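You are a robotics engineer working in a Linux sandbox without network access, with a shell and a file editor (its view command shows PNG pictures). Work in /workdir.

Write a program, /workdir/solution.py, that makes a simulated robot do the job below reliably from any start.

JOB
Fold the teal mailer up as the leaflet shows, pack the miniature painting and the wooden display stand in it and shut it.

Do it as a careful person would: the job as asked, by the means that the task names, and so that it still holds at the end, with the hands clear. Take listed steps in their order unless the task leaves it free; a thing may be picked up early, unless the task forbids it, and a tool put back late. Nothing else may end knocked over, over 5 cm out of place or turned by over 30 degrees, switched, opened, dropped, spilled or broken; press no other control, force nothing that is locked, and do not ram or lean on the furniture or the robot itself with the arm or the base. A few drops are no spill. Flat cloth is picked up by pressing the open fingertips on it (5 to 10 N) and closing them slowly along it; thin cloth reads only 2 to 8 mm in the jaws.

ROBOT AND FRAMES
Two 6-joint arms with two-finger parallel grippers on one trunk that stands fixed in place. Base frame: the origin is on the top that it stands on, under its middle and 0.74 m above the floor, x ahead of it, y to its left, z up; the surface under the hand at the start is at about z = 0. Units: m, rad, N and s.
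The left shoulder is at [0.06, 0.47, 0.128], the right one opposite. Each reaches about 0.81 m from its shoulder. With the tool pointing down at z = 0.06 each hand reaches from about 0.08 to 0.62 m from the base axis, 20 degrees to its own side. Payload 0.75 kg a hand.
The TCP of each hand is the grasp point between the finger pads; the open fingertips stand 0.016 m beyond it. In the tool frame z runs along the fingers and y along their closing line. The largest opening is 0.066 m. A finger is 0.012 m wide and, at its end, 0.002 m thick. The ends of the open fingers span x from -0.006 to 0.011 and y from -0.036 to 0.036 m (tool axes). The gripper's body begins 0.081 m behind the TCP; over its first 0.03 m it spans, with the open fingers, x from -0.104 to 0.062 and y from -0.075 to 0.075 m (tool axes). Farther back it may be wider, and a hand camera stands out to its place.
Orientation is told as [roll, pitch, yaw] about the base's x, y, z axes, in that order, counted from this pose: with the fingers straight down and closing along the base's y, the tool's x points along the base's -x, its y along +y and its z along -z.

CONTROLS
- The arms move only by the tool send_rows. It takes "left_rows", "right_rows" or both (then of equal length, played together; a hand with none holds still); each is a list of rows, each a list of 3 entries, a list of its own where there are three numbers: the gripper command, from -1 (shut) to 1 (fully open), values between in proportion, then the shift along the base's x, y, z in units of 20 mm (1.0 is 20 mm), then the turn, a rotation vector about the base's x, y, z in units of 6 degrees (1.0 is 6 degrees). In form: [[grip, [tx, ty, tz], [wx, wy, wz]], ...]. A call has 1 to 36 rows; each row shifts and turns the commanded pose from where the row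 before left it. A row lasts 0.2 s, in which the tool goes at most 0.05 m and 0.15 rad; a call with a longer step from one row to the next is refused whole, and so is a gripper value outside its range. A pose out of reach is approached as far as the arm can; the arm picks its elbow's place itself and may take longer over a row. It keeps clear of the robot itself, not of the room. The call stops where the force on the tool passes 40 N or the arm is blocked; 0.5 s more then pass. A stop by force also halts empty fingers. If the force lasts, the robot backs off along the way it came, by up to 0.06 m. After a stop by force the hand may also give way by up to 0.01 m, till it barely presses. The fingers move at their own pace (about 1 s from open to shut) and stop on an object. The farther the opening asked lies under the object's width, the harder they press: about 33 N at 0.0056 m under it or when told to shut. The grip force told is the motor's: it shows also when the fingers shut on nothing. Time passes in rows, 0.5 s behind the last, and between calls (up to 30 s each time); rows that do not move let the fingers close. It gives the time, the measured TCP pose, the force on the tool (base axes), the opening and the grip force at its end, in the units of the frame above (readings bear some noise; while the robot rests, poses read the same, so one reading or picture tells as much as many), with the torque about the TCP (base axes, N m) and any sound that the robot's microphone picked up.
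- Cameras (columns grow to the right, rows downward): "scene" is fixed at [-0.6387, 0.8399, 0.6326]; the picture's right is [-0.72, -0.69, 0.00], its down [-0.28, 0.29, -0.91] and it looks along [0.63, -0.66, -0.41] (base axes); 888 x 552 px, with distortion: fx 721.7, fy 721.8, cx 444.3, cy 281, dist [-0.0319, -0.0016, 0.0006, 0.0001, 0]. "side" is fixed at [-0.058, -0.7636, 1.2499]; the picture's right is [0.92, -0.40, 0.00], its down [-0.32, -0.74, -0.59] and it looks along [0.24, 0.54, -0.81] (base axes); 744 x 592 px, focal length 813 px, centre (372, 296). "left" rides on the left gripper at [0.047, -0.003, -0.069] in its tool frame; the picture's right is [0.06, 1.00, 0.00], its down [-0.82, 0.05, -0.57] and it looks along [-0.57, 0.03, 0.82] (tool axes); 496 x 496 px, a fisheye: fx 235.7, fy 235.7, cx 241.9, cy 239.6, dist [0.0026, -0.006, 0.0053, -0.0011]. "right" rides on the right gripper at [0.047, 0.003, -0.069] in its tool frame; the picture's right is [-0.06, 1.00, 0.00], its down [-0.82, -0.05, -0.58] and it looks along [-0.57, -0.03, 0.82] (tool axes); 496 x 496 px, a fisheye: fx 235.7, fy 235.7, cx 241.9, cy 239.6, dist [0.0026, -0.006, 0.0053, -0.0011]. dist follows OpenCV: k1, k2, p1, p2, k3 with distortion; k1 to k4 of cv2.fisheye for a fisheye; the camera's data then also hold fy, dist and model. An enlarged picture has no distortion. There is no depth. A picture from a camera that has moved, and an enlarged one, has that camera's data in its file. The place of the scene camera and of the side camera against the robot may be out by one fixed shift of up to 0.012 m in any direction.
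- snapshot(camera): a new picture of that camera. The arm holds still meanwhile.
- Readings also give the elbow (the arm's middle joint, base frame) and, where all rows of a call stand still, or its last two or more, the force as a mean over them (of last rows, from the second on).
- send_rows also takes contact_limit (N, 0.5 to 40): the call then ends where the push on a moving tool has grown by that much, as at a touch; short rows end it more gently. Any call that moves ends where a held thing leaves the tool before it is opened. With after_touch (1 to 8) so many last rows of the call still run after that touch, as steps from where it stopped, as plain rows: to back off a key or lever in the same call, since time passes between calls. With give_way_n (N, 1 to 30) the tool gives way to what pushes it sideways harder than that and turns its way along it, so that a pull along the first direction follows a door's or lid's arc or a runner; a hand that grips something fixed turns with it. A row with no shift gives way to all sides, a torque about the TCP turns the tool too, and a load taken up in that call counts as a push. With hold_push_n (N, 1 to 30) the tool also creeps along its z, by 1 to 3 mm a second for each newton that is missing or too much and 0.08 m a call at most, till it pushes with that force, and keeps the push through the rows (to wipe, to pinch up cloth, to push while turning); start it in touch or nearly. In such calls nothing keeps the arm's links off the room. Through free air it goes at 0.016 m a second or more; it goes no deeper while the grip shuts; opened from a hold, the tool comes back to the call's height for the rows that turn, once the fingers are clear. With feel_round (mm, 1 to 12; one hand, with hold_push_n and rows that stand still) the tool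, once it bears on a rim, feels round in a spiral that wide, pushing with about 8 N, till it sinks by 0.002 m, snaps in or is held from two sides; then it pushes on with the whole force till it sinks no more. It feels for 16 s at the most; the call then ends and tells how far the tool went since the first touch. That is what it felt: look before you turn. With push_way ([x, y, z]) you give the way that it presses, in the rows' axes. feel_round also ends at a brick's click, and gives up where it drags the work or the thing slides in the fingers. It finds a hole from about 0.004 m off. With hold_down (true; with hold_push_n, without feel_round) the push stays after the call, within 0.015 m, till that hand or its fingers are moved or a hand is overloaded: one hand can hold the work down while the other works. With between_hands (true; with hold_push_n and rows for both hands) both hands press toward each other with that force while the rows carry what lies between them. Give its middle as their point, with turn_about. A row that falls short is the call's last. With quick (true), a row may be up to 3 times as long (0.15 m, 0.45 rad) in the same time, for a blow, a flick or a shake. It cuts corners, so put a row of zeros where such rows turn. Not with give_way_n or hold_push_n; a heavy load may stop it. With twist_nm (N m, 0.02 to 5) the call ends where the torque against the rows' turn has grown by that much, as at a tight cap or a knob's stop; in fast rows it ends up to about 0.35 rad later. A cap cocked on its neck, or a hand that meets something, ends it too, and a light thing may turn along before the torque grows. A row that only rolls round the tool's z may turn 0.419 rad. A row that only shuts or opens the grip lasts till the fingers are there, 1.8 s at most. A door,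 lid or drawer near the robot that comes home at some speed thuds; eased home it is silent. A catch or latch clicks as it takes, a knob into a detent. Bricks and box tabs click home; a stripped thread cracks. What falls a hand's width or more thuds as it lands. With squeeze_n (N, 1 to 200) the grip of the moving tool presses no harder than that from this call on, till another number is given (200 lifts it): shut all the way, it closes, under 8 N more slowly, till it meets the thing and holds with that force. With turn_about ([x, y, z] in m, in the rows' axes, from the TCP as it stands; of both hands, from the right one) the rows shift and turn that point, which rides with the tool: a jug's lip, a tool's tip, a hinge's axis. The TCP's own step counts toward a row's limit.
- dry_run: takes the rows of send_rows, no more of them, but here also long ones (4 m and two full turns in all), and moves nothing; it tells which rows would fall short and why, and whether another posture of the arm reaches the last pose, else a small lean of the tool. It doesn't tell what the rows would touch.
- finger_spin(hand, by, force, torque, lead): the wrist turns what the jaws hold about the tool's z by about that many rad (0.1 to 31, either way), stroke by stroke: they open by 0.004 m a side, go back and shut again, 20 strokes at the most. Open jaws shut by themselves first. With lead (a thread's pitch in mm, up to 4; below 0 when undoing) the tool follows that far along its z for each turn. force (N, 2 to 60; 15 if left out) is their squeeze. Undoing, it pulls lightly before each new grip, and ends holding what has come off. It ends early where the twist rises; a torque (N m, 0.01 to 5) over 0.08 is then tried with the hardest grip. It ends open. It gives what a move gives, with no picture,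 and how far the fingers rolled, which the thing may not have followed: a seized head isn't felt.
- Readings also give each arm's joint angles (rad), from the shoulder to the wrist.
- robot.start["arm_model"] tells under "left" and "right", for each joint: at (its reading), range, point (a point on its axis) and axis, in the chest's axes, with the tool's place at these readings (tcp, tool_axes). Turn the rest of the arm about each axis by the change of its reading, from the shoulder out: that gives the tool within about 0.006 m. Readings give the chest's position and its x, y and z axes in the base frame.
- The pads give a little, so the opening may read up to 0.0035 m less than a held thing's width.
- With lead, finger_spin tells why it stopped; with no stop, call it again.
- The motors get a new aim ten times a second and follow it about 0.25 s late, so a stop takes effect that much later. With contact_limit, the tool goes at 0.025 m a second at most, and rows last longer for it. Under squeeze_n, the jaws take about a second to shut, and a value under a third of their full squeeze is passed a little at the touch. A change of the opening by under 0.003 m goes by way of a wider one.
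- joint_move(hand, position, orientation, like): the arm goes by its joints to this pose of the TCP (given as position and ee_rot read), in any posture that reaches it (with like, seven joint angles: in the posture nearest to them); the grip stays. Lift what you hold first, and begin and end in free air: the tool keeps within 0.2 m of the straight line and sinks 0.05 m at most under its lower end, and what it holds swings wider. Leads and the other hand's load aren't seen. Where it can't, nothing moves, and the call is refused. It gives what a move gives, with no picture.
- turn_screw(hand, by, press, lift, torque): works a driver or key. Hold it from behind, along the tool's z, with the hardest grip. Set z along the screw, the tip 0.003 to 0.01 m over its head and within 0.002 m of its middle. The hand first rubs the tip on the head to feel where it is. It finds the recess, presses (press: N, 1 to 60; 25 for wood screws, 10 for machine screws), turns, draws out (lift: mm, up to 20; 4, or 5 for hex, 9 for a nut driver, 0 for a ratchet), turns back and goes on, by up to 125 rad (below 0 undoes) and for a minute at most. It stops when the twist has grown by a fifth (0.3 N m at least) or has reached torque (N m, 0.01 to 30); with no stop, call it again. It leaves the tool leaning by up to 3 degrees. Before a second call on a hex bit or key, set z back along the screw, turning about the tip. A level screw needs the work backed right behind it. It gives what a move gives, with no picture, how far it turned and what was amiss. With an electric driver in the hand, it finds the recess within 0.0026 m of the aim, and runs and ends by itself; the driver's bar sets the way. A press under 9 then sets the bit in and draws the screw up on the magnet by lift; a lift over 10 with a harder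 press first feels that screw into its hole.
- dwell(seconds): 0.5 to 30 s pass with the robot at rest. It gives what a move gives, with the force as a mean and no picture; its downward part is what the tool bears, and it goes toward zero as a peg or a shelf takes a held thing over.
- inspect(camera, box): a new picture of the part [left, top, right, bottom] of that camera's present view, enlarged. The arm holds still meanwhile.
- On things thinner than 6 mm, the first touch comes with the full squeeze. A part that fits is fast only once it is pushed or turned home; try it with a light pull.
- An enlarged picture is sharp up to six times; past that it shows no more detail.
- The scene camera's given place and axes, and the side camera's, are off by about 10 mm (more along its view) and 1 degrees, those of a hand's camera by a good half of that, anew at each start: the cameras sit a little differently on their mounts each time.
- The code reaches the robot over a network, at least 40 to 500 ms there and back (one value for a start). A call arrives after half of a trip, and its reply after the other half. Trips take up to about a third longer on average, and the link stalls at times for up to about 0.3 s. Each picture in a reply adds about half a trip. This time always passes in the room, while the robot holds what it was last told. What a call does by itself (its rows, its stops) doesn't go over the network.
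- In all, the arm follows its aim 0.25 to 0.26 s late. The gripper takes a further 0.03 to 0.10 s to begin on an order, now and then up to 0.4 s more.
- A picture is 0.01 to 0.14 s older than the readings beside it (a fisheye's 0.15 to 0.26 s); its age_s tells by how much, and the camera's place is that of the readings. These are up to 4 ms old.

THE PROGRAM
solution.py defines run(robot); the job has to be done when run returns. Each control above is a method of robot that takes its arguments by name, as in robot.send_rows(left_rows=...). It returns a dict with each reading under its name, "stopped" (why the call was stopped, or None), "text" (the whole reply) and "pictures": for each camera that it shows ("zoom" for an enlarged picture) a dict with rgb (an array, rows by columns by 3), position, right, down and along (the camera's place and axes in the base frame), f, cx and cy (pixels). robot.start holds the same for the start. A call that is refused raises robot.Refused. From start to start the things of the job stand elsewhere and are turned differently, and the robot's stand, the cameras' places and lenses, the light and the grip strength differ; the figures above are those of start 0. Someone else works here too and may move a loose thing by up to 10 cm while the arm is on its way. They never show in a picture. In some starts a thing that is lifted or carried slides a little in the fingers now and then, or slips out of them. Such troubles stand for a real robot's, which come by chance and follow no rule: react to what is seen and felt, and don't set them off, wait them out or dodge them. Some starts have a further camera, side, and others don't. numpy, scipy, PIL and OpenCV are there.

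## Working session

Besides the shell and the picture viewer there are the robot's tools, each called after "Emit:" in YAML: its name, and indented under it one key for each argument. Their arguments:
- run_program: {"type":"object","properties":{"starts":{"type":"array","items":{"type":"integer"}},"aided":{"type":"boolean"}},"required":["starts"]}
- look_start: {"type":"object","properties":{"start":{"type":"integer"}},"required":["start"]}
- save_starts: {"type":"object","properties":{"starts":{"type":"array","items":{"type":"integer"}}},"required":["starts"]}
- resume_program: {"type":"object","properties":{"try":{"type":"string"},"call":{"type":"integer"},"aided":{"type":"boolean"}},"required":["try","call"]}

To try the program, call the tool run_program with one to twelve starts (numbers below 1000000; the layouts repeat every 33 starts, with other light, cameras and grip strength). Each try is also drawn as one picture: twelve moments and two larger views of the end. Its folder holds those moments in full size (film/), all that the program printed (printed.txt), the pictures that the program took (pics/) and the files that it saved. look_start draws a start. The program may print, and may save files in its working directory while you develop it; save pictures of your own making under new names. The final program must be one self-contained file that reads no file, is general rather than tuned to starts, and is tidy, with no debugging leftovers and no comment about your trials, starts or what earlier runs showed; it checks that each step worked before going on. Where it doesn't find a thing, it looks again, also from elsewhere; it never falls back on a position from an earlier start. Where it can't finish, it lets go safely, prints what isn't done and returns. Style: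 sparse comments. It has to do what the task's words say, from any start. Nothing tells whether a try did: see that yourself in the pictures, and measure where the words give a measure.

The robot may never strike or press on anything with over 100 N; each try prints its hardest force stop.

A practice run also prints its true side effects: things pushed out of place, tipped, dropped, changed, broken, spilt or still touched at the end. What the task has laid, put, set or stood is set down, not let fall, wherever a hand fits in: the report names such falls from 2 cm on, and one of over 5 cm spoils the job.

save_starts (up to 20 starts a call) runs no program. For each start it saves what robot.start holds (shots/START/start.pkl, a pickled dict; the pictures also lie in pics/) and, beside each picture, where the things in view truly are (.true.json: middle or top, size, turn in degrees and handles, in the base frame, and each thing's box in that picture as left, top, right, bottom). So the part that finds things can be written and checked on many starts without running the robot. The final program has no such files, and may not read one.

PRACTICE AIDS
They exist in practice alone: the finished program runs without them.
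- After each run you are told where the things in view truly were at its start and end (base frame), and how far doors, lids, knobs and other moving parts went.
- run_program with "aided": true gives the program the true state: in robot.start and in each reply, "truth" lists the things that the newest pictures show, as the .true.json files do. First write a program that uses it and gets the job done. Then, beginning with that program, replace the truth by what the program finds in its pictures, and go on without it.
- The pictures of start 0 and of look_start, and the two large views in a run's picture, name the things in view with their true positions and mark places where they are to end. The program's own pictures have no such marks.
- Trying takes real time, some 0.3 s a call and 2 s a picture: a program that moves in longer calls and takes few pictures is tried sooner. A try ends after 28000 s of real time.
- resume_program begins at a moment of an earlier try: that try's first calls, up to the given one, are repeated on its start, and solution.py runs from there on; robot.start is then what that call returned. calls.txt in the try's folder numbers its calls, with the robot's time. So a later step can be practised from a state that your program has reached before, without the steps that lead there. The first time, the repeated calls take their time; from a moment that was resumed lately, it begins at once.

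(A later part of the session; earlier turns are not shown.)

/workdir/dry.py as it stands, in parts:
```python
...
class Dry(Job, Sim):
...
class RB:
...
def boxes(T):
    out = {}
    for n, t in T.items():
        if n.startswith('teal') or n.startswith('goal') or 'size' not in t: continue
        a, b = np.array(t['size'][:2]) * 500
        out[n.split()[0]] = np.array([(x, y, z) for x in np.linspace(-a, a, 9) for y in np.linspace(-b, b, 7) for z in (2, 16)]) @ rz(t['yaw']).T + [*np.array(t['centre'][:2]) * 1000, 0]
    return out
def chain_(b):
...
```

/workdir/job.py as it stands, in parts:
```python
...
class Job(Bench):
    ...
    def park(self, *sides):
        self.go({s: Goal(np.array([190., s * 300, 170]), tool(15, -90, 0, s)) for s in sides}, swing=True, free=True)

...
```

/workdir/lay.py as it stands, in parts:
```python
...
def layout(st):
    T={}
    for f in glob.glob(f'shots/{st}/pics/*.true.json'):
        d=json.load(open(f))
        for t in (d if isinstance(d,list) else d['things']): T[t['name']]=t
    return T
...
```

Emit:
run_program:
  starts: [23,56]
  aided: true

```text
start 23: the program ran to its end; ended at 657 s after 291 calls; force stops 1, the hardest at 40 N; side effects: cw orange was pushed out of place; picture: runs/071_start23/film.png
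truly, at the start (base frame, m): teal mailer middle [0.217, 0.042, 0.002], turned -84.0 degrees; miniature painting middle [0.35, 0.441, 0.008], turned 47.0 degrees; teal mailer inside top [0.221, 0.042, 0.003], turned -84.0 degrees; wooden display stand middle [0.066, -0.298, 0.008], turned -8.0 degrees; teal mailer right back ear middle [0.326, -0.083, 0.002], turned to 0.0 degrees (shut 90.0, open 0.0); teal mailer right lid wing middle [0.423, -0.059, 0.002], turned to 0.0 degrees (shut 90.0, open 0.0); teal mailer right outer wall middle [0.23, -0.098, 0.002], turned to 0.0 degrees (shut 90.0, open 0.0); teal mailer right wall top middle [0.233, -0.132, 0.002], turned to 0.0 degrees (shut 90.0, open 0.0); teal mailer back wall middle [0.314, 0.051, 0.002], turned to -0.0 degrees (shut 90.0, open 0.0); teal mailer right inner wall middle [0.237, -0.166, 0.002], turned to 0.0 degrees (shut 90.0, open 0.0); orange colour block middle [0.338, -0.24, 0.008], turned -7.0 degrees; teal mailer lid middle [0.41, 0.06, 0.002], turned to -0.0 degrees (shut 90.0, open 0.0); teal mailer right front ear middle [0.133, -0.102, 0.002], turned to -0.0 degrees (shut 90.0, open 0.0); teal mailer left back ear middle [0.3, 0.185, 0.002], turned to 0.0 degrees (shut 90.0, open 0.0); teal mailer tuck flap middle [0.503, 0.069, 0.002], turned to -0.0 degrees (shut 90.0, open 0.0); teal mailer left outer wall middle [0.203, 0.181, 0.002], turned to 0.0 degrees (shut 90.0, open 0.0)
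truly, at the end (base frame, m): teal mailer middle [0.208, 0.206, 0.002], turned -128.0 degrees; miniature painting middle [0.237, 0.25, 0.011], turned 138.0 degrees; teal mailer inside top [0.212, 0.204, 0.003], turned -128.0 degrees; wooden display stand middle [0.066, -0.298, 0.008], turned -8.0 degrees; teal mailer left lid wing middle [0.307, 0.247, 0.132], turned to 100.4 degrees (shut 90.0, open 0.0); teal mailer tuck flap middle [0.253, 0.171, 0.212], turned to 54.0 degrees (shut 90.0, open 0.0); teal mailer left wall top middle [0.274, 0.289, 0.065], turned to 83.4 degrees (shut 90.0, open 0.0); teal mailer left front ear middle [0.244, 0.312, 0.033], turned to 89.6 degrees (shut 90.0, open 0.0); teal mailer front wall middle [0.155, 0.249, 0.033], turned to 86.7 degrees (shut 90.0, open 0.0); teal mailer lid middle [0.267, 0.16, 0.129], turned to 0.9 degrees (shut 90.0, open 0.0); teal mailer left inner wall middle [0.271, 0.286, 0.034], turned to 95.9 degrees (shut 90.0, open 0.0); teal mailer left outer wall middle [0.276, 0.291, 0.033], turned to 89.6 degrees (shut 90.0, open 0.0); teal mailer left back ear middle [0.304, 0.265, 0.034], turned to 89.6 degrees (shut 90.0, open 0.0); teal mailer back wall middle [0.262, 0.164, 0.033], turned to 85.8 degrees (shut 90.0, open 0.0); teal mailer right wall top middle [0.143, 0.124, 0.065], turned to 81.1 degrees (shut 90.0, open 0.0); teal mailer right lid wing middle [0.184, 0.084, 0.132], turned to 53.1 degrees (shut 90.0, open 0.0)
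truly, parts that move: teal mailer right back ear turns from 90 (shut) to 0 (open) degrees: 0 at the start, 0 to 137.5 on the way, 89.6 at the end; teal mailer right lid wing turns from 90 (shut) to 0 (open) degrees: 0 at the start, 0 to 94.1 on the way, 53.1 at the end; teal mailer right outer wall turns from 90 (shut) to 0 (open) degrees: 0 at the start, 0 to 90.4 on the way, 89.6 at the end; teal mailer right wall top turns from 90 (shut) to 0 (open) degrees: 0 at the start, 0 to 98.8 on the way, 81.1 at the end; teal mailer back wall turns from 90 (shut) to 0 (open) degrees: -0 at the start, -0.1 to 127.4 on the way, 85.8 at the end; teal mailer right inner wall turns from 90 (shut) to 0 (open) degrees: 0 at the start, 0 to 110.4 on the way, 98.2 at the end; teal mailer lid turns from 90 (shut) to 0 (open) degrees: -0 at the start, -1.9 to 8.1 on the way, 0.9 at the end; teal mailer right front ear turns from 90 (shut) to 0 (open) degrees: -0 at the start, -70.8 to 136.5 on the way, 89.6 at the end

start 56: the program ran to its end; ended at 523 s after 232 calls; force stops 2, the hardest at 44 N; side effects: cw orange was pushed out of place; picture: runs/071_start56/film.png
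truly, at the start (base frame, m): teal mailer middle [0.217, 0.042, 0.002], turned -84.0 degrees; miniature painting middle [0.35, 0.441, 0.008], turned 47.0 degrees; teal mailer inside top [0.221, 0.042, 0.003], turned -84.0 degrees; wooden display stand middle [0.066, -0.298, 0.008], turned -8.0 degrees; teal mailer right back ear middle [0.326, -0.083, 0.002], turned to 0.0 degrees (shut 90.0, open 0.0); teal mailer back wall middle [0.314, 0.051, 0.002], turned to -0.0 degrees (shut 90.0, open 0.0); teal mailer right outer wall middle [0.23, -0.098, 0.002], turned to 0.0 degrees (shut 90.0, open 0.0); teal mailer right wall top middle [0.233, -0.132, 0.002], turned to 0.0 degrees (shut 90.0, open 0.0); teal mailer right lid wing middle [0.423, -0.059, 0.002], turned to 0.0 degrees (shut 90.0, open 0.0); teal mailer right inner wall middle [0.237, -0.166, 0.002], turned to 0.0 degrees (shut 90.0, open 0.0); teal mailer lid middle [0.41, 0.06, 0.002], turned to -0.0 degrees (shut 90.0, open 0.0); teal mailer right front ear middle [0.133, -0.102, 0.002], turned to -0.0 degrees (shut 90.0, open 0.0); teal mailer front wall middle [0.119, 0.032, 0.002], turned to 0.0 degrees (shut 90.0, open 0.0); teal mailer left back ear middle [0.3, 0.185, 0.002], turned to 0.0 degrees (shut 90.0, open 0.0); orange colour block middle [0.338, -0.24, 0.008], turned -7.0 degrees; teal mailer left wall top middle [0.2, 0.216, 0.002], turned to 0.0 degrees (shut 90.0, open 0.0)
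truly, at the end (base frame, m): teal mailer middle [0.262, 0.024, 0.002], turned -88.0 degrees; miniature painting middle [0.35, 0.441, 0.008], turned 47.0 degrees; teal mailer inside top [0.266, 0.024, 0.003], turned -88.0 degrees; wooden display stand middle [0.066, -0.298, 0.008], turned -8.0 degrees; teal mailer left wall top middle [0.256, 0.171, 0.054], turned to 39.7 degrees (shut 90.0, open 0.0); teal mailer left inner wall middle [0.257, 0.143, 0.07], turned to 64.7 degrees (shut 90.0, open 0.0); teal mailer left outer wall middle [0.257, 0.152, 0.026], turned to 51.5 degrees (shut 90.0, open 0.0); teal mailer left front ear middle [0.219, 0.13, 0.033], turned to 84.9 degrees (shut 90.0, open 0.0); teal mailer left lid wing middle [0.357, 0.147, 0.127], turned to 18.9 degrees (shut 90.0, open 0.0); teal mailer right inner wall middle [0.27, -0.185, 0.002], turned to 0.0 degrees (shut 90.0, open 0.0); teal mailer left back ear middle [0.305, 0.137, 0.039], turned to 77.7 degrees (shut 90.0, open 0.0); teal mailer right wall top middle [0.269, -0.151, 0.002], turned to -0.0 degrees (shut 90.0, open 0.0); orange colour block middle [0.355, -0.246, 0.008], turned -44.0 degrees; teal mailer right front ear middle [0.228, -0.088, 0.033], turned to 78.8 degrees (shut 90.0, open 0.0); teal mailer right outer wall middle [0.268, -0.116, 0.002], turned to 0.1 degrees (shut 90.0, open 0.0); teal mailer right lid wing middle [0.374, -0.092, 0.124], turned to 0.1 degrees (shut 90.0, open 0.0)
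truly, parts that move: teal mailer right back ear turns from 90 (shut) to 0 (open) degrees: 0 at the start, 0 to 140.8 on the way, 77.2 at the end; teal mailer back wall turns from 90 (shut) to 0 (open) degrees: -0 at the start, -0.1 to 129.6 on the way, 76.8 at the end; teal mailer right outer wall turns from 90 (shut) to 0 (open) degrees: 0 at the start, 0 to 0.7 on the way, 0.1 at the end; teal mailer right wall top turns from 90 (shut) to 0 (open) degrees: 0 at the start, 0 to 0.1 on the way, -0 at the end; teal mailer right lid wing turns from 90 (shut) to 0 (open) degrees: 0 at the start, 0 to 0.1 on the way, 0.1 at the end; teal mailer right inner wall turns from 90 (shut) to 0 (open) degrees: 0 at the start, 0 to 0 on the way, 0 at the end; teal mailer lid turns from 90 (shut) to 0 (open) degrees: -0 at the start, -0.7 to 8.1 on the way, -0.7 at the end; teal mailer right front ear turns from 90 (shut) to 0 (open) degrees: -0 at the start, -69.6 to 138.5 on the way, 78.8 at the end
```

```bash
cd /workdir; for d in $(ls -d runs/* | tail -2); do echo $d; cut -c1-170 $d/log.txt; done
```

```text
runs/071_start23
cal 10 [1.5 0.4 0. ] -0.15 rms 0.77 [ -0.8  -0.6   0.6   1.4  -0.3  -0.3   5.4   0.8 -10.9] [-0.1 -0.6  0.5  1.6 -1.9 -2.1 -8.4  1.3  6.2]
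SAVED cal call 20 M=217,42,2,6,t0
SAVED lid call 49 B=28 lw=31 M=217,38,2,4,t0
SAVED drag call 58 B=26 lw=30 M=234,24,2,2,t0
SAVED back call 72 B=69 Lid=1 lw=28 M=234,24,2,2,t0
73 L[-108 71 54] e[-2 1 1] F[0 3 0] w65.9  
74 L[-101 69 9] e[1 -1 0] F[0 0 1] w65.9  
75 L[-102 70 4] e[0 0 0] F[-1 0 16] w65.7  
76 L[-101 69 4] e[-6 -1 0] F[-3 5 4] w66.2  
77 L[-101 69 3] e[-6 -1 0] F[-2 1 24] w66.2  
78 L[-101 70 3] e[-6 0 0] F[-1 5 23] w66.1  
79 L[-101 70 3] e[-6 0 0] F[-1 2 23] w66.1  
80 L[-101 70 2] e[-6 0 0] F[-2 2 24] w66.2  
81 L[-101 70 2] e[-6 0 0] F[-3 5 22] w66.2  
82 L[-100 70 2] e[-5 0 0] F[-4 4 21] w65.7  
83 L[-88 71 2] e[7 1 0] F[1 -1 1] w60.5 B=68 M=246,26,2,3,t0 stopped in row 4 (left hand): the force on the tool passed its limit at 40 
STUCK pry a hand was stopped on its way
84 L[-91 67 67] e[-1 -4 4] F[0 -1 -3] w65.5 M=246,26,2,2,t0 
85 L[-37 274 175] e[-1 -3 5] F[1 -3 2] w65.5 R[-55 -323 171] e[1 0 1] F[1 0 -1] w0.2  
SAVED pry call 86 B=68 Lid=1 lw=28 M=246,26,2,2,t0
87 L[-108 72 53] e[-2 2 -1] F[0 4 -1] w65.5  
88 L[-102 69 10] e[1 -1 1] F[0 0 1] w65.5  
89 L[-101 71 4] e[1 1 0] F[0 1 17] w65.4  
90 L[-100 69 4] e[-5 -1 0] F[-3 7 6] w66.2  
91 L[-100 69 3] e[-5 -1 0] F[-2 5 22] w65.4  
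92 L[-100 69 3] e[-5 -1 0] F[-3 3 23] w65.3  
93 L[-99 70 3] e[-5 0 0] F[-1 4 24] w65.4  
94 L[-100 69 2] e[-5 -1 0] F[-3 5 24] w65.5  
95 L[-100 69 2] e[-5 -1 0] F[-2 2 24] w65.5  
96 L[-99 69 2] e[-4 -1 -1] F[-3 4 21] w65.1  
97 L[-89 71 2] e[6 1 0] F[-8 2 23] w59.7 lfe=1 ro=1 M=257,28,2,3,t0 
98 L[-79 70 25] e[6 0 0] F[0 3 24] w59.4 F=44 
99 dwell F=45
100 L[-81 69 27] e[4 -1 1] F[-2 5 7] w65.4 F=19 
101 L[-85 69 73] e[0 -1 -2] F[3 -5 -1] w66.1  
102 L[-48 273 170] e[1 -3 0] F[2 -1 2] w66.1  
SAVED pry call 103 F=19 B=68 Lid=1 lfe=1 lw=28 ro=1 M=257,28,2,3,t0
SAVED front call 119 F=92 B=67 Lid=1 lfe=-35 lw=28 rfe=-35 M=258,29,2,3,t0
SAVED ears1 call 143 F=83 B=62 lfe=78 lbe=78 lt=1 lw=28 rfe=-35 M=260,29,2,2,t0
SAVED ears-1 call 168 F=82 B=61 lfe=78 lbe=78 lt=1 lw=28 rfe=81 rbe=80 M=260,29,2,2,t0
SAVED raised1 call 180 F=88 B=61 lfe=84 lbe=78 lo=45 lt=1 li=1 lw=28 rfe=80 rbe=80 ro=1 M=259,31,2,2,t0
193 L[1 103 15] e[1 -2 1] F[0 1 0] w13.1 B=86 lfe=90 lbe=90 lo=90 lt=80 li=99 lw=25 rbe=82 ro=0 M=249,27,2,4,t0 stopped in row 5 (left hand): the held thing left the tool
194 L[1 104 15] e[1 -1 1] F[1 -3 -3] w8.8 lt=81 M=249,28,2,4,t0  heard: click, click
SAVED locked1 call 200 F=87 B=86 lfe=90 lbe=90 lo=90 lt=82 li=97 lw=25 rfe=80 rbe=79 M=255,30,2,2,t0
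SAVED raised-1 call 212 F=87 B=86 Lid=-1 lfe=90 lbe=90 lo=90 lt=82 li=97 lw=25 rfe=83 rbe=89 ro=44 rt=1 ri=1 M=255,30,2,2,t0
225 R[ 2 -105 14] e[2 -1 0] F[-2 -4 0] w12.8 lt=83 rfe=90 rbe=90 ro=90 rt=81 ri=98  heard: click, click
SAVED locked-1 call 229 F=87 B=86 Lid=-1 lfe=90 lbe=90 lo=90 lt=83 li=96 lw=25 rfe=90 rbe=90 ro=90 rt=81 ri=98 M=255,30,2,2,t0
230 L[106 408 115] e[-1 1 1] F[-3 0 -1] w63.5  
231 L[107 408 30] e[0 1 1] F[0 0 2] w63.5  
232 L[106 407 4] e[-1 0 0] F[1 1 3] w63.5  
233 L[106 407 3] e[0 -1 -1] F[2 1 7] w53.8  
234 L[106 407 47] e[-1 -1 -2] F[1 0 -4] w53.8  
235 L[-1 308 54] e[-1 -2 -1] F[3 -1 -1] w53.8  
236 L[0 308 55] e[0 -2 0] F[3 -3 0] w53.8  
237 L[-1 36 19] e[-1 1 -1] F[-1 -1 2] w53.8  
238 L[-1 35 6] e[-1 0 -1] F[-1 1 8] w53.8  
239 L[-1 35 6] e[-1 0 -1] F[0 -1 2] w65.7 M=255,32,2,2,t0 
240 L[1 219 120] e[1 -1 0] F[2 -3 1] w65.8 M=255,33,2,2,t0 
241 L[-57 272 169] e[1 0 -1] F[1 -2 1] w65.8  
SAVED pack1 call 242 F=87 B=86 Lid=-1 lfe=90 lbe=90 lo=90 lt=83 li=96 lw=25 rfe=90 rbe=90 ro=90 rt=81 ri=98 M=255,33,2,2,t0
[0.252, 0.066, 0.011] -178.0
245 R[-201 -324 7] e[0 1 3] F[1 0 3] w65.7   right hand out of reach, approached as far as the arm can: row 4 (row 4: the arm would meet the robot's body; short by 0.003 
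STUCK pack-1 a hand was stopped on its way
SAVED pack-1 call 248 F=87 B=86 Lid=-1 lfe=90 lbe=90 lo=90 lt=83 li=96 lw=25 rfe=90 rbe=90 ro=90 rt=81 ri=98 M=255,33,2,2,t0
[0.066, -0.298, 0.008] -8.0
SAVED wings call 258 F=87 B=86 Lid=-1 lfe=90 lbe=90 lo=90 lt=83 li=96 lw=53 rfe=90 rbe=90 ro=90 rt=81 ri=98 rw=52 M=253,32,2,2,t0
SAVED tuck call 269 F=87 B=86 Lid=1 T=54 lfe=90 lbe=90 lo=90 lt=83 li=96 lw=53 rfe=90 rbe=90 ro=90 rt=81 ri=98 rw=52 M=253,32,2,3,t0
270 L[61 176 157] e[-1 -1 -1] F[0 0 2] w36.7 R[63 -178 156] e[1 -1 -2] F[-1 -1 0] w37.3  
271 L[61 141 144] e[0 1 0] F[-3 2 0] w36.7 R[59 -139 143] e[-3 1 0] F[-3 -2 0] w37.3  
272 L[75 68 143] e[4 2 0] F[-4 3 1] w15.9 R[74 -69 143] e[3 -3 0] F[-4 -4 0] w18.2 Lid=0 lw=165 rw=78 M=257,68,2,3,t0 
273 L[48 66 143] e[1 0 -1] F[3 -3 -2] w66.3 R[48 -66 145] e[1 0 1] F[4 2 -2] w65.9 Lid=2 lw=93 rw=53 M=234,89,2,-15,t0 
274 L[48 164 144] e[1 -1 0] F[3 -2 -1] w66.3 R[49 -165 145] e[2 0 0] F[4 2 -2] w65.9 M=234,93,2,-12,t0 
275 L[-50 270 170] e[1 -1 0] F[1 0 -2] w66.3 R[-81 -328 172] e[0 1 2] F[3 1 1] w65.9  
SAVED pinch call 276 F=87 B=86 Lid=2 T=54 lfe=90 lbe=90 lo=90 lt=83 li=96 lw=93 rfe=90 rbe=90 ro=90 rt=81 ri=98 rw=53 M=234,93,2,-12,t0
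277 L[61 177 158] e[-1 0 0] F[-3 0 0] w36.9 R[62 -178 157] e[1 -1 -1] F[1 0 2] w37.4  
278 L[60 140 143] e[0 0 0] F[0 1 2] w36.9 R[60 -140 142] e[-1 0 -1] F[-1 -3 0] w37.4  
279 L[73 70 143] e[3 4 0] F[-4 2 1] w15.7 R[71 -66 143] e[1 0 0] F[-3 -5 0] w18.0 Lid=0 lw=167 rw=92 M=247,121,2,-7,t0 
280 L[78 70 142] e[32 4 -2] F[0 1 0] w9.9 R[75 -65 144] e[29 1 0] F[1 0 0] w9.7 Lid=1 lw=171 rw=70 M=250,132,2,-11,t0 stopped in row 5 (left hand): the held thing left th
281 L[47 65 148] e[1 -1 4] F[4 -1 -2] w65.5 R[46 -64 152] e[0 2 8] F[2 4 -2] w65.8 Lid=2 lw=98 rw=53 M=231,156,2,-31,t0 
282 L[47 164 149] e[1 -1 5] F[-3 0 0] w65.5 R[45 -163 152] e[-1 2 8] F[1 4 -1] w65.8 M=232,162,2,-26,t0 
283 L[-86 191 176] e[2 -1 6] F[3 -1 1] w65.5 R[37 -393 178] e[-1 1 8] F[0 0 -3] w65.8 M=223,158,2,-25,t0 
SAVED pinch call 284 F=87 B=86 Lid=2 T=54 lfe=90 lbe=90 lo=90 lt=83 li=96 lw=98 rfe=90 rbe=90 ro=90 rt=81 ri=98 rw=53 M=223,158,2,-25,t0
285 L[61 179 158] e[-1 1 0] F[-3 -2 0] w37.0 R[60 -179 156] e[-1 -2 -3] F[0 0 1] w37.4  
286 L[60 139 143] e[-1 -1 -1] F[3 1 -1] w37.0 R[63 -140 144] e[2 0 1] F[0 -3 1] w37.4  
287 L[72 69 142] e[2 3 -1] F[-3 1 0] w18.5 R[67 -65 143] e[-3 1 0] F[-1 -4 1] w18.5 Lid=1 lw=163 rw=88 M=244,186,2,-22,t0 
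288 L[47 66 144] e[1 0 0] F[5 0 -2] w65.4 R[45 -65 145] e[-1 1 1] F[1 -5 0] w65.7 lw=100 rw=58 M=237,219,2,-38,t0 
289 L[47 165 145] e[1 0 1] F[-3 -1 -1] w65.4 R[45 -162 146] e[-1 3 2] F[-2 4 -2] w65.7 Lid=2 rw=53 M=237,220,2,-38,t0 
290 L[-90 113 172] e[1 0 2] F[2 0 1] w65.4 R[165 -429 171] e[1 1 1] F[-1 1 -2] w65.7 Lid=1 M=208,206,2,-38,t0 
SAVED pinch call 291 F=87 B=86 Lid=1 T=54 lfe=90 lbe=90 lo=90 lt=83 li=96 lw=100 rfe=90 rbe=90 ro=90 rt=81 ri=98 rw=53 M=208,206,2,-38,t0
         ~~~~^^^^^^^^^^^^
  File "solution.py", line 999, in main
    step('pinch', b.pinch_wings, lambda A: min(A['wing', s] for s in HANDS) > 85, True)
    ~~~~^^^^^^^^^^^^^^^^^^^^^^^^^^^^^^^^^^^^^^^^^^^^^^^^^^^^^^^^^^^^^^^^^^^^^^^^^^^^^^^
  File "solution.py", line 984, in step
    raise Stuck(name)
<run_path>.Stuck: pinch

runs/071_start56
cal 10 [1.1 0.9 0. ] -0.11 rms 0.78 [-0.8 -0.6  0.7  1.4 -0.3 -0.3 -8.  -1.5  7.3] [-0.  -0.6  0.5  1.6 -2.  -2.  -2.7  9.   4.7]
SAVED cal call 20 M=217,42,2,6,t0
SAVED lid call 49 B=29 lw=30 M=217,38,2,4,t0
SAVED drag call 58 B=26 lw=29 M=235,23,2,2,t0
SAVED back call 72 B=70 Lid=1 lw=25 M=235,23,2,2,t0
73 L[-107 71 53] e[0 1 0] F[-1 4 0] w65.8  
74 L[-103 71 9] e[-1 1 0] F[0 -1 2] w65.8  
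75 L[-102 71 4] e[0 1 0] F[0 0 15] w65.3  
76 L[-101 70 4] e[-7 0 0] F[-3 5 6] w66.4  
77 L[-101 70 3] e[-6 0 0] F[-3 6 26] w65.5  
78 L[-102 70 3] e[-7 0 0] F[-2 4 23] w65.9  
79 L[-102 70 2] e[-7 0 0] F[-2 3 24] w65.7  
80 L[-101 70 2] e[-7 0 0] F[-3 4 24] w65.7  
81 L[-101 70 2] e[-6 0 0] F[-3 4 24] w65.7  
82 L[-101 70 2] e[-6 0 0] F[-4 4 24] w65.1  
83 L[-91 71 2] e[4 1 0] F[-7 -2 22] w59.9 B=69 M=243,24,2,2,t0 
84 L[-71 70 22] e[14 0 -3] F[5 -1 20] w52.8 M=253,26,2,3,t0 
86 L[-76 70 27] e[9 0 2] F[2 1 8] w65.5  
87 L[-85 70 73] e[0 0 -2] F[2 -5 -1] w65.8 M=252,27,2,3,t0 
88 L[-36 277 168] e[1 0 -2] F[1 -3 0] w65.8  
SAVED pry call 89 B=69 Lid=1 lw=25 M=252,27,2,3,t0
90 L[-111 69 56] e[-4 -1 3] F[0 4 1] w65.8  
91 L[-99 70 9] e[3 0 0] F[0 -1 1] w65.8  
92 L[-100 71 4] e[2 1 0] F[0 1 13] w65.8  
93 L[-99 71 4] e[-4 1 0] F[-3 7 7] w66.4  
94 L[-99 70 3] e[-4 0 0] F[-2 4 28] w66.4  
95 L[-99 71 3] e[-5 1 0] F[-2 7 26] w66.4  
96 L[-99 71 3] e[-4 1 0] F[-2 4 28] w66.4  
97 L[-99 71 2] e[-4 1 0] F[-1 4 26] w66.4  
98 L[-99 71 2] e[-4 1 0] F[-3 5 27] w66.3  
99 L[-99 71 2] e[-4 1 -1] F[-5 3 26] w65.7  
100 L[-91 72 2] e[4 2 0] F[-9 3 22] w60.0 B=68 lfe=1 M=260,28,2,3,t0 
101 L[-81 71 25] e[5 1 0] F[-1 2 26] w60.0 F=45 
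103 L[-83 70 27] e[2 0 2] F[-3 5 7] w65.0 F=19 
104 L[-83 69 73] e[2 -1 -2] F[1 -5 -1] w66.1  
105 L[-47 276 168] e[2 1 -2] F[2 -2 1] w66.1  
SAVED pry call 106 F=19 B=68 Lid=1 lfe=1 lw=25 M=260,28,2,3,t0
SAVED front call 122 F=93 B=68 Lid=1 lfe=-36 lw=25 rfe=-36 M=261,29,2,3,t0
SAVED ears1 call 147 F=83 B=63 lfe=79 lbe=78 lt=1 lw=25 rfe=-36 M=267,27,2,1,t0
SAVED ears-1 call 171 F=82 B=62 lfe=79 lbe=78 lt=1 lw=25 rfe=80 rbe=78 M=267,26,2,1,t0
SAVED raised1 call 183 F=87 B=62 lfe=84 lbe=78 lo=44 lt=1 li=1 lw=25 rfe=80 rbe=78 ro=1 M=267,25,2,1,t0
SAVED locked1 call 202 F=86 B=84 lfe=84 lbe=78 lo=51 lt=40 li=64 lw=25 rfe=80 rbe=78 M=257,23,2,3,t0
203 R[ 1 -121 102] e[-1 0 -1] F[-1 -3 0] w35.8 B=72 
204 R[29 -112 33] e[0 2 0] F[0 0 1] w35.8  
205 R[28 -114 31] e[0 -1 -3] F[0 2 4] w2.0 rbe=80 M=257,23,2,4,t0 
206 R[24 -115 24] e[-1 -1 -5] F[0 -1 10] w2.0 B=80 rbe=79 
207 R[34 -115 34] e[1 -2 -1] F[-3 -4 0] w1.6 B=68 rfe=79 rbe=80 M=259,20,2,5,t0 
208 L[-2 237 88] e[0 -1 1] F[0 -1 2] w0.1 lo=48 M=259,21,2,5,t0 
209 L[0 215 79] e[0 0 1] F[-1 1 0] w0.1  
210 L[-1 106 85] e[-3 0 -3] F[-1 3 0] w53.5  
211 R[25 -113 27] e[-2 1 -1] F[3 4 -1] w1.6 M=255,23,2,5,t0 
212 L[2 78 73] e[1 -12 26] F[-5 8 33] w39.7 lfe=87 lbe=115 lo=73 lt=50 li=60 rbe=81 M=256,22,4,5,t1 
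213 dwell lbe=117 lo=74 lt=51 li=59 rbe=80 M=256,22,4,5,t2
214 L[3 74 72] e[3 -20 57] F[0 -2 6] w38.7 lfe=88 lbe=123 lo=77 M=257,22,5,5,t2 stopped in row 4 (left hand): the force on the tool passed its limit at 41 
STUCK locked1 a hand was stopped on its way
215 L[-12 81 134] e[1 -1 5] F[0 -1 -3] w51.5 R[10 -115 88] e[3 2 4] F[1 1 -2] w20.0 lfe=84 lbe=78 lo=51 lt=40 li=62 rbe=78 M=257,21,2,5,t0 
216 L[-53 278 177] e[1 -1 7] F[1 -2 1] w51.5 R[-81 -318 177] e[3 3 7] F[2 2 2] w20.0  
SAVED locked1 call 217 F=86 B=68 lfe=84 lbe=78 lo=51 lt=40 li=62 lw=25 rfe=79 rbe=78 M=257,21,2,5,t0
218 R[11 -121 111] e[-2 3 -1] F[-1 -3 -2] w36.2 B=72 
219 R[37 -116 42] e[-2 -3 0] F[0 0 2] w36.2  
220 R[38 -116 40] e[0 -3 -3] F[-3 -4 0] w1.9 rbe=77 M=262,21,2,3,t0 
221 R[27 -115 26] e[2 -2 -3] F[-3 -3 13] w1.8 B=90 Lid=-1 li=63 rbe=78 
222 R[34 -113 36] e[1 0 -1] F[-3 -3 0] w2.0 B=77 rbe=77 M=263,24,2,3,t1 
223 L[-2 238 86] e[0 0 -2] F[1 -1 2] w0.0 lfe=83 lo=47 rbe=76 M=263,25,2,3,t1 
224 L[-1 216 78] e[-1 1 0] F[-1 3 0] w0.0  
225 L[0 103 86] e[-2 -3 -2] F[-1 4 0] w53.3 lw=19 
226 R[27 -111 30] e[0 2 1] F[2 4 0] w2.0 lbe=84 M=261,26,3,3,t1 
227 L[4 83 70] e[3 -7 23] F[-4 9 29] w40.1 lfe=110 lbe=87 lo=63 lt=45 li=73 rbe=77 M=263,23,3,3,t1 
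228 dwell lfe=117 lo=64 M=262,23,3,2,t1
229 L[4 80 69] e[4 -14 54] F[-1 -2 4] w37.5 lfe=121 lo=65 M=263,22,3,2,t1 stopped in row 4 (left hand): the force on the tool passed its limit at 44 
STUCK locked1 a hand was stopped on its way
230 L[-9 85 131] e[2 -1 4] F[0 -1 -3] w51.8 R[11 -116 92] e[0 3 5] F[1 1 -2] w19.9 lfe=85 lbe=78 lo=52 lt=40 li=65 M=262,24,2,2,t0 
231 L[-44 281 175] e[0 -1 5] F[1 -3 1] w51.8 R[-94 -311 177] e[2 4 7] F[3 1 0] w19.9  
SAVED locked1 call 232 F=86 B=77 Lid=-1 lfe=85 lbe=78 lo=52 lt=40 li=65 lw=19 rfe=79 rbe=77 M=262,24,2,2,t0
         ~~~~^^^^^^^^^^^^
  File "solution.py", line 994, in main
    step('locked%d' % s, lambda: b.roll_side(s), lambda A: A['top', s] > 70 and A['top', s] + A['inner', s] > 174)
    ~~~~^^^^^^^^^^^^^^^^^^^^^^^^^^^^^^^^^^^^^^^^^^^^^^^^^^^^^^^^^^^^^^^^^^^^^^^^^^^^^^^^^^^^^^^^^^^^^^^^^^^^^^^^^^
  File "solution.py", line 984, in step
    raise Stuck(name)
<run_path>.Stuck: locked1
```

```bash
cd /workdir && cat d10a.txt d10b.txt | cut -c1-200 | sort; for r in 054 055 056 057 058; do echo == $r; grep -E "lt=|rt=" runs/${r}_start23/log.txt | sed -E 's/ e\[[^]]*\]//g' | cut -c1-125 | head -14; done
```

```text
(220, -60, -15) [] -29 raise_side R wrist shoulder | -5 fold_ears R joint | -2 swing_lid L joint | -1 fold_back_wall R fish pole | -1 pry L fin-1 pole | 1 fold_front_wall L rail pole
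(220, -60, 0) [] -18 fold_front_wall L fin-1 pole | -16 pry L fin-1 pole | -15 fold_front_wall L rail pole
(220, -60, 15) ['roll the right hand does not reach [ 249. -162.   88.]'] -30 fold_front_wall L wrist pole | -24 fold_front_wall L dummy pole | -19 fold_front_wall L fin-1 pole | -17 pry L fin-1 pole 
(220, 0, -15) [] -28 fold_back_wall R wrist pole | -28 swing_lid R wrist pole | -17 fold_back_wall R arm pole | -16 swing_lid R arm pole | -11 raise_side R wrist shoulder | -5 raise_side R joint
(220, 0, 0) [] -5 fold_back_wall R fish pole | -5 pry L fin-1 pole | 1 fold_back_wall R rail pole | 2 fold_back_wall R wrist pole | 2 swing_lid R wrist pole
(220, 0, 15) [] -19 fold_front_wall L fin-1 pole | -18 pry L fin-1 pole | -16 fold_front_wall L rail pole | -13 fold_ears R rail leaf | -11 raise_side L wrist shoulder | -5 raise_side L joint
(220, 100, -15) ['roll the left hand does not reach [244. 187.  47.]'] -24 fold_back_wall R arm pole | -20 fold_back_wall R dummy pole | -20 swing_lid R arm pole | -8 fold_back_wall R wrist pole | -5 
(220, 100, 0) [] -34 fold_back_wall R wrist pole | -30 fold_back_wall R arm pole | -24 swing_lid R wrist pole | -20 swing_lid R arm pole | -11 roll_side L dummy shoulder | -10 fold_ears L wrist should
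(220, 100, 15) ['shut the right hand does not reach [310. 112. 262.]'] -34 raise_side L wrist shoulder | -15 roll_side L rail shoulder | -14 fold_ears R rail leaf | -14 raise_side L fish shoulder | -1
(220, 50, -15) [] -34 fold_back_wall R wrist pole | -32 swing_lid R wrist pole | -29 fold_back_wall R arm pole | -29 swing_lid R arm pole | -5 fold_ears R joint | -5 raise_side R joint
(220, 50, 0) [] -21 fold_back_wall R wrist pole | -21 swing_lid R wrist pole | -15 fold_back_wall R rail pole | -9 fold_back_wall R arm pole | -9 swing_lid R arm pole | -1 shut_lid R joint
(220, 50, 15) [] -32 raise_side L wrist shoulder | -15 fold_ears R rail leaf | -4 fold_front_wall L rail pole | -4 fold_ears L joint | -2 pry L fin-1 pole | -1 shut_lid R joint
(240, -60, -15) [] -33 raise_side R wrist shoulder | -5 fold_ears R joint | 0 swing_lid L joint | 1 raise_side R joint | 1 shut_lid L joint
(240, -60, 0) [] -18 fold_front_wall L fin-1 pole | -16 fold_front_wall L rail pole | 2 pry L fin-1 pole
(240, -60, 15) ['roll the right hand does not reach [ 264. -145.   58.]'] -31 fold_front_wall L wrist pole | -18 fold_front_wall L dummy pole | -18 fold_ears R wrist leaf | -15 fold_front_wall L rail 
(240, 0, -15) [] -25 fold_back_wall R wrist pole | -20 fold_back_wall R arm pole | -18 swing_lid R wrist pole | -9 swing_lid R arm pole | -6 fold_ears R joint | -6 raise_side R wrist shoulder
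(240, 0, 0) [] 3 pry L rail pole
(240, 0, 15) [] -18 fold_ears R wrist leaf | -16 fold_front_wall L rail pole | -15 fold_front_wall L fin-1 pole | -12 fold_ears R rail leaf | -6 pry L fin-1 pole | -6 raise_side L wrist shoulder
(240, 100, -15) ['roll the left hand does not reach [264. 187.  47.]'] -26 fold_back_wall R arm pole | -15 fold_back_wall R rail pole | -12 fold_front_wall L wrist shoulder | -7 fold_front_wall L join
(240, 100, 0) [] -35 fold_back_wall R wrist pole | -28 fold_back_wall R arm pole | -11 swing_lid R wrist pole | -7 roll_side L dummy shoulder | -4 swing_lid R arm pole | -2 fold_ears L wrist shoulder
(240, 100, 15) ['shut the right hand does not reach [330. 112. 262.]'] -36 raise_side L wrist shoulder | -18 fold_ears R wrist leaf | -16 fold_ears R rail leaf | -11 roll_side L rail shoulder | -9 fol
(240, 50, -15) ['roll the left hand does not reach [269. 152.  88.]'] -36 fold_back_wall R wrist pole | -23 fold_back_wall R arm pole | -21 swing_lid R wrist pole | -17 swing_lid R arm pole | -4 fold_
(240, 50, 0) [] -16 fold_back_wall R rail pole | -10 fold_back_wall R wrist pole | -10 swing_lid R wrist pole | -1 shut_lid R joint | 2 fold_back_wall R arm pole | 3 swing_lid L joint
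(240, 50, 15) ['shut the right hand does not reach [330.  62. 262.]'] -30 raise_side L wrist shoulder | -15 fold_ears R rail leaf | -15 fold_ears R wrist leaf | -7 fold_ears L joint | -5 fold_ears R a
== 054
== 055
== 056
6 R[-74 -36 46] F[-1 -1 26] w2 F=81 lo=5 lt=2 li=2 M=241,5,2,3,t0 
7 L[-24 207 43] F[0 0 -4] w40 F=80 lo=12 lt=6 li=5 
8 L[-24 195 70] F[2 1 -4] w40 lo=23 lt=8 li=7 
12 L[-22 91 128] F[-1 4 -1] w40 lfe=89 lbe=88 lo=88 lt=7 li=6 
13 dwell F=79 lbe=89 lo=89 lt=6
14 L[-24 234 88] F[2 -4 -2] w40 lfe=77 lbe=78 lo=45 lt=1 li=1 
SAVED raised call 170 F=79 B=64 lfe=77 lbe=78 lo=45 lt=1 li=1 lw=21 rfe=79 rbe=79 M=241,5,2,3,t0
SAVED pinned call 174 F=79 B=92 lfe=77 lbe=78 lo=45 lt=1 li=1 lw=21 rfe=79 rbe=79 M=242,5,2,2,t0
23 L[2 151 109] F[-2 7 0] w62 lfe=87 lbe=89 lo=81 lt=5 li=4 lw=69 
25 L[5 95 90] F[0 6 3] w57 lfe=92 lt=34 li=14 lw=172 
26 L[4 86 74] F[0 3 7] w54 lfe=93 lt=60 
27 L[2 86 53] F[0 1 4] w48 lfe=90 lo=87 lt=75 li=36 lw=120 rbe=81 M=247,-2,2,3,t0 
28 L[0 91 41] F[-1 2 4] w37 lfe=89 lo=88 lt=74 li=65 lw=110 
30 L[-1 98 28] F[0 -4 4] w21 lfe=90 lt=75 li=96 lw=108 
== 057
F=79 B=92 lfe=77 lbe=78 lo=45 lt=1 li=1 lw=21 rfe=79 rbe=79 M=242,5,2,2,t0
3 L[2 155 79] F[-3 8 1] w61 lfe=87 lbe=89 lo=78 lt=2 lw=55 ro=1 M=242,5,4,2,t1 
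4 L[3 132 76] F[-4 17 6] w61 lfe=90 lbe=90 lo=90 lt=6 li=0 lw=91 rbe=80 ro=0 M=243,1,2,3,t0 
5 L[5 114 74] F[-6 24 13] w36 lfe=91 lt=10 li=-4 rbe=84 M=246,-6,2,4,t0 
6 L[9 112 66] F[-6 27 17] w38 lo=91 lt=13 li=-8 lw=90 rbe=85 M=249,-11,2,4,t0 
7 L[8 109 64] F[0 -2 0] w36 lfe=90 lo=90 lt=4 li=1 lw=89 rbe=87 M=250,-15,2,5,t0 stopped in row 2 (left hand): the force on t
== 058
F=79 B=92 lfe=77 lbe=78 lo=45 lt=1 li=1 lw=21 rfe=79 rbe=79 M=242,5,2,2,t0
SAVED wing call 183 F=79 B=92 Lid=-1 lfe=77 lbe=88 lo=45 lt=1 li=1 lw=-3 rfe=79 rbe=76 M=249,9,2,-1,t0
13 L[1 152 80] F[-1 3 0] w62 lfe=87 lbe=89 lo=79 lt=2 li=2 M=249,9,2,-1,t1 
14 L[0 127 77] F[0 5 1] w61 lfe=90 lbe=90 lo=90 lt=8 li=8 lw=-6 ro=1 M=249,9,3,-1,t1 
15 L[-1 106 73] F[-4 9 5] w38 lfe=92 lt=34 li=14 ro=0 M=249,9,2,-1,t0 
```

```bash
cd /workdir && python3 - <<'EOF'
from lay import *
for st in range(33):
    T=layout(st); m=T['teal mailer']; f=lambda t: f"{t['centre'][0]*1000:.0f},{t['centre'][1]*1000:.0f},{t['yaw']:.0f}"
    print(st, f"M{m['centre'][0]*1000:.0f},{m['centre'][1]*1000:.0f},{m['yaw']+90:.0f}", *[n.split()[0][0].upper()+f(t) for n,t in sorted(T.items()) if 'size' in t and not n.startswith(('teal','goal'))], end=' ; ' if st%2==0 else '\n')
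EOF
cat > d11.py <<'EOF'
from dry import *
def box(x, y, a, size=(74, 52)): return {'centre': (x / 1000, y / 1000), 'size': np.array(size) / 1000, 'yaw': a}
T = {f'{x},{y}': box(x, y, -7) for x in (288, 338) for y in (-240, -290, -340)}
T.update({f'{x},{y}': box(x, y, 3) for x in (488,) for y in (120, 220)})
pose = tuple(map(float, sys.argv[1:4]))
b = Dry(*pose); b.robot = RB(); b.every = 3; b.things = boxes(T); b.checking = False; b.park(1, -1); b.checking = True; b.angles = {'back': 27, ('wing', 1): 25}
for st in chain_(b): pass
for w, d in b.log.items():
    x = sorted((round(v), k) for k, v in d.items() if 'THING' in k and v < 10)
    if x: print(w, x[:4])
EOF
python3 d11.py 240 10 0
```

```text
0 M192,80,2 M564,304,17 O338,-240,-7 W53,-289,-129 ; 1 M196,64,33 B538,220,-177 L543,-283,-91 M272,398,22 O338,-240,-7 W106,-195,46
2 M179,86,-6 M418,399,-112 O338,-240,-7 W162,-361,-157 ; 3 M172,101,12 B538,220,-177 L543,-284,-88 M294,360,-11 O338,-240,-7 W28,-261,49
4 M150,-6,14 B488,120,-177 M349,304,-65 O288,-340,-7 W212,-468,-96 ; 5 M163,96,8 B538,220,-177 M271,330,15 O338,-240,-7 W188,-340,68
6 M204,30,22 M344,318,-21 O338,-240,-7 W133,-251,138 ; 7 M187,11,19 B538,220,-177 M406,289,-6 O338,-240,-7 W95,-231,-52
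8 M174,28,30 B538,170,-177 M346,367,132 O338,-290,-7 W239,-435,-142 ; 9 M181,0,17 M366,282,-175 W23,-207,160
10 M158,3,-3 B488,170,-177 M434,264,-21 W146,-337,-123 ; 11 M196,-67,21 B538,120,-177 M318,318,98 W14,-305,-74
12 M163,93,-1 B538,220,-177 M314,383,176 O338,-240,-7 W236,-267,-158 ; 13 M159,15,-3 L523,-355,-87 M506,272,-131 O338,-290,-7 W236,-323,137
14 M190,61,4 M286,371,-23 O338,-240,-7 W279,-361,-39 ; 15 M179,61,7 M310,310,-173 O338,-240,-7 W128,-308,169
16 M205,-46,29 B538,120,-177 M366,301,-95 W193,-289,165 ; 17 M182,95,27 M249,407,-82 O338,-240,-7 W95,-293,-87
18 M197,84,6 M463,335,-74 O338,-240,-7 W215,-269,-29 ; 19 M140,33,7 M317,462,-65 O288,-240,-7 W65,-286,-4
20 M170,-38,16 B538,120,-177 M236,222,-22 W76,-289,-6 ; 21 M165,68,23 M392,443,-167 O338,-240,-7 W51,-308,8
22 M147,-36,-5 L543,-382,-92 M334,332,-100 O338,-290,-7 W272,-412,119 ; 23 M217,42,6 M350,441,47 O338,-240,-7 W66,-298,-8
24 M180,83,0 M328,316,-105 O338,-240,-7 W226,-346,154 ; 25 M205,-34,-2 B538,120,-177 M392,305,82 W37,-244,-3
26 M173,31,20 B538,220,-177 M384,384,161 W164,-338,178 ; 27 M177,-9,26 B538,120,-177 M294,324,155 W36,-248,-177
28 M207,72,-12 M377,336,-109 O338,-240,-7 W89,-282,-140 ; 29 M205,-72,10 M282,329,-61 O338,-340,-7 W242,-379,79
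30 M175,12,11 M373,260,-33 O338,-290,-7 W218,-396,164 ; 31 M217,20,17 B538,220,-177 M307,279,56 W85,-268,16
32 M195,59,-14 M226,378,-124 O338,-240,-7 W111,-260,-75 ; 
```

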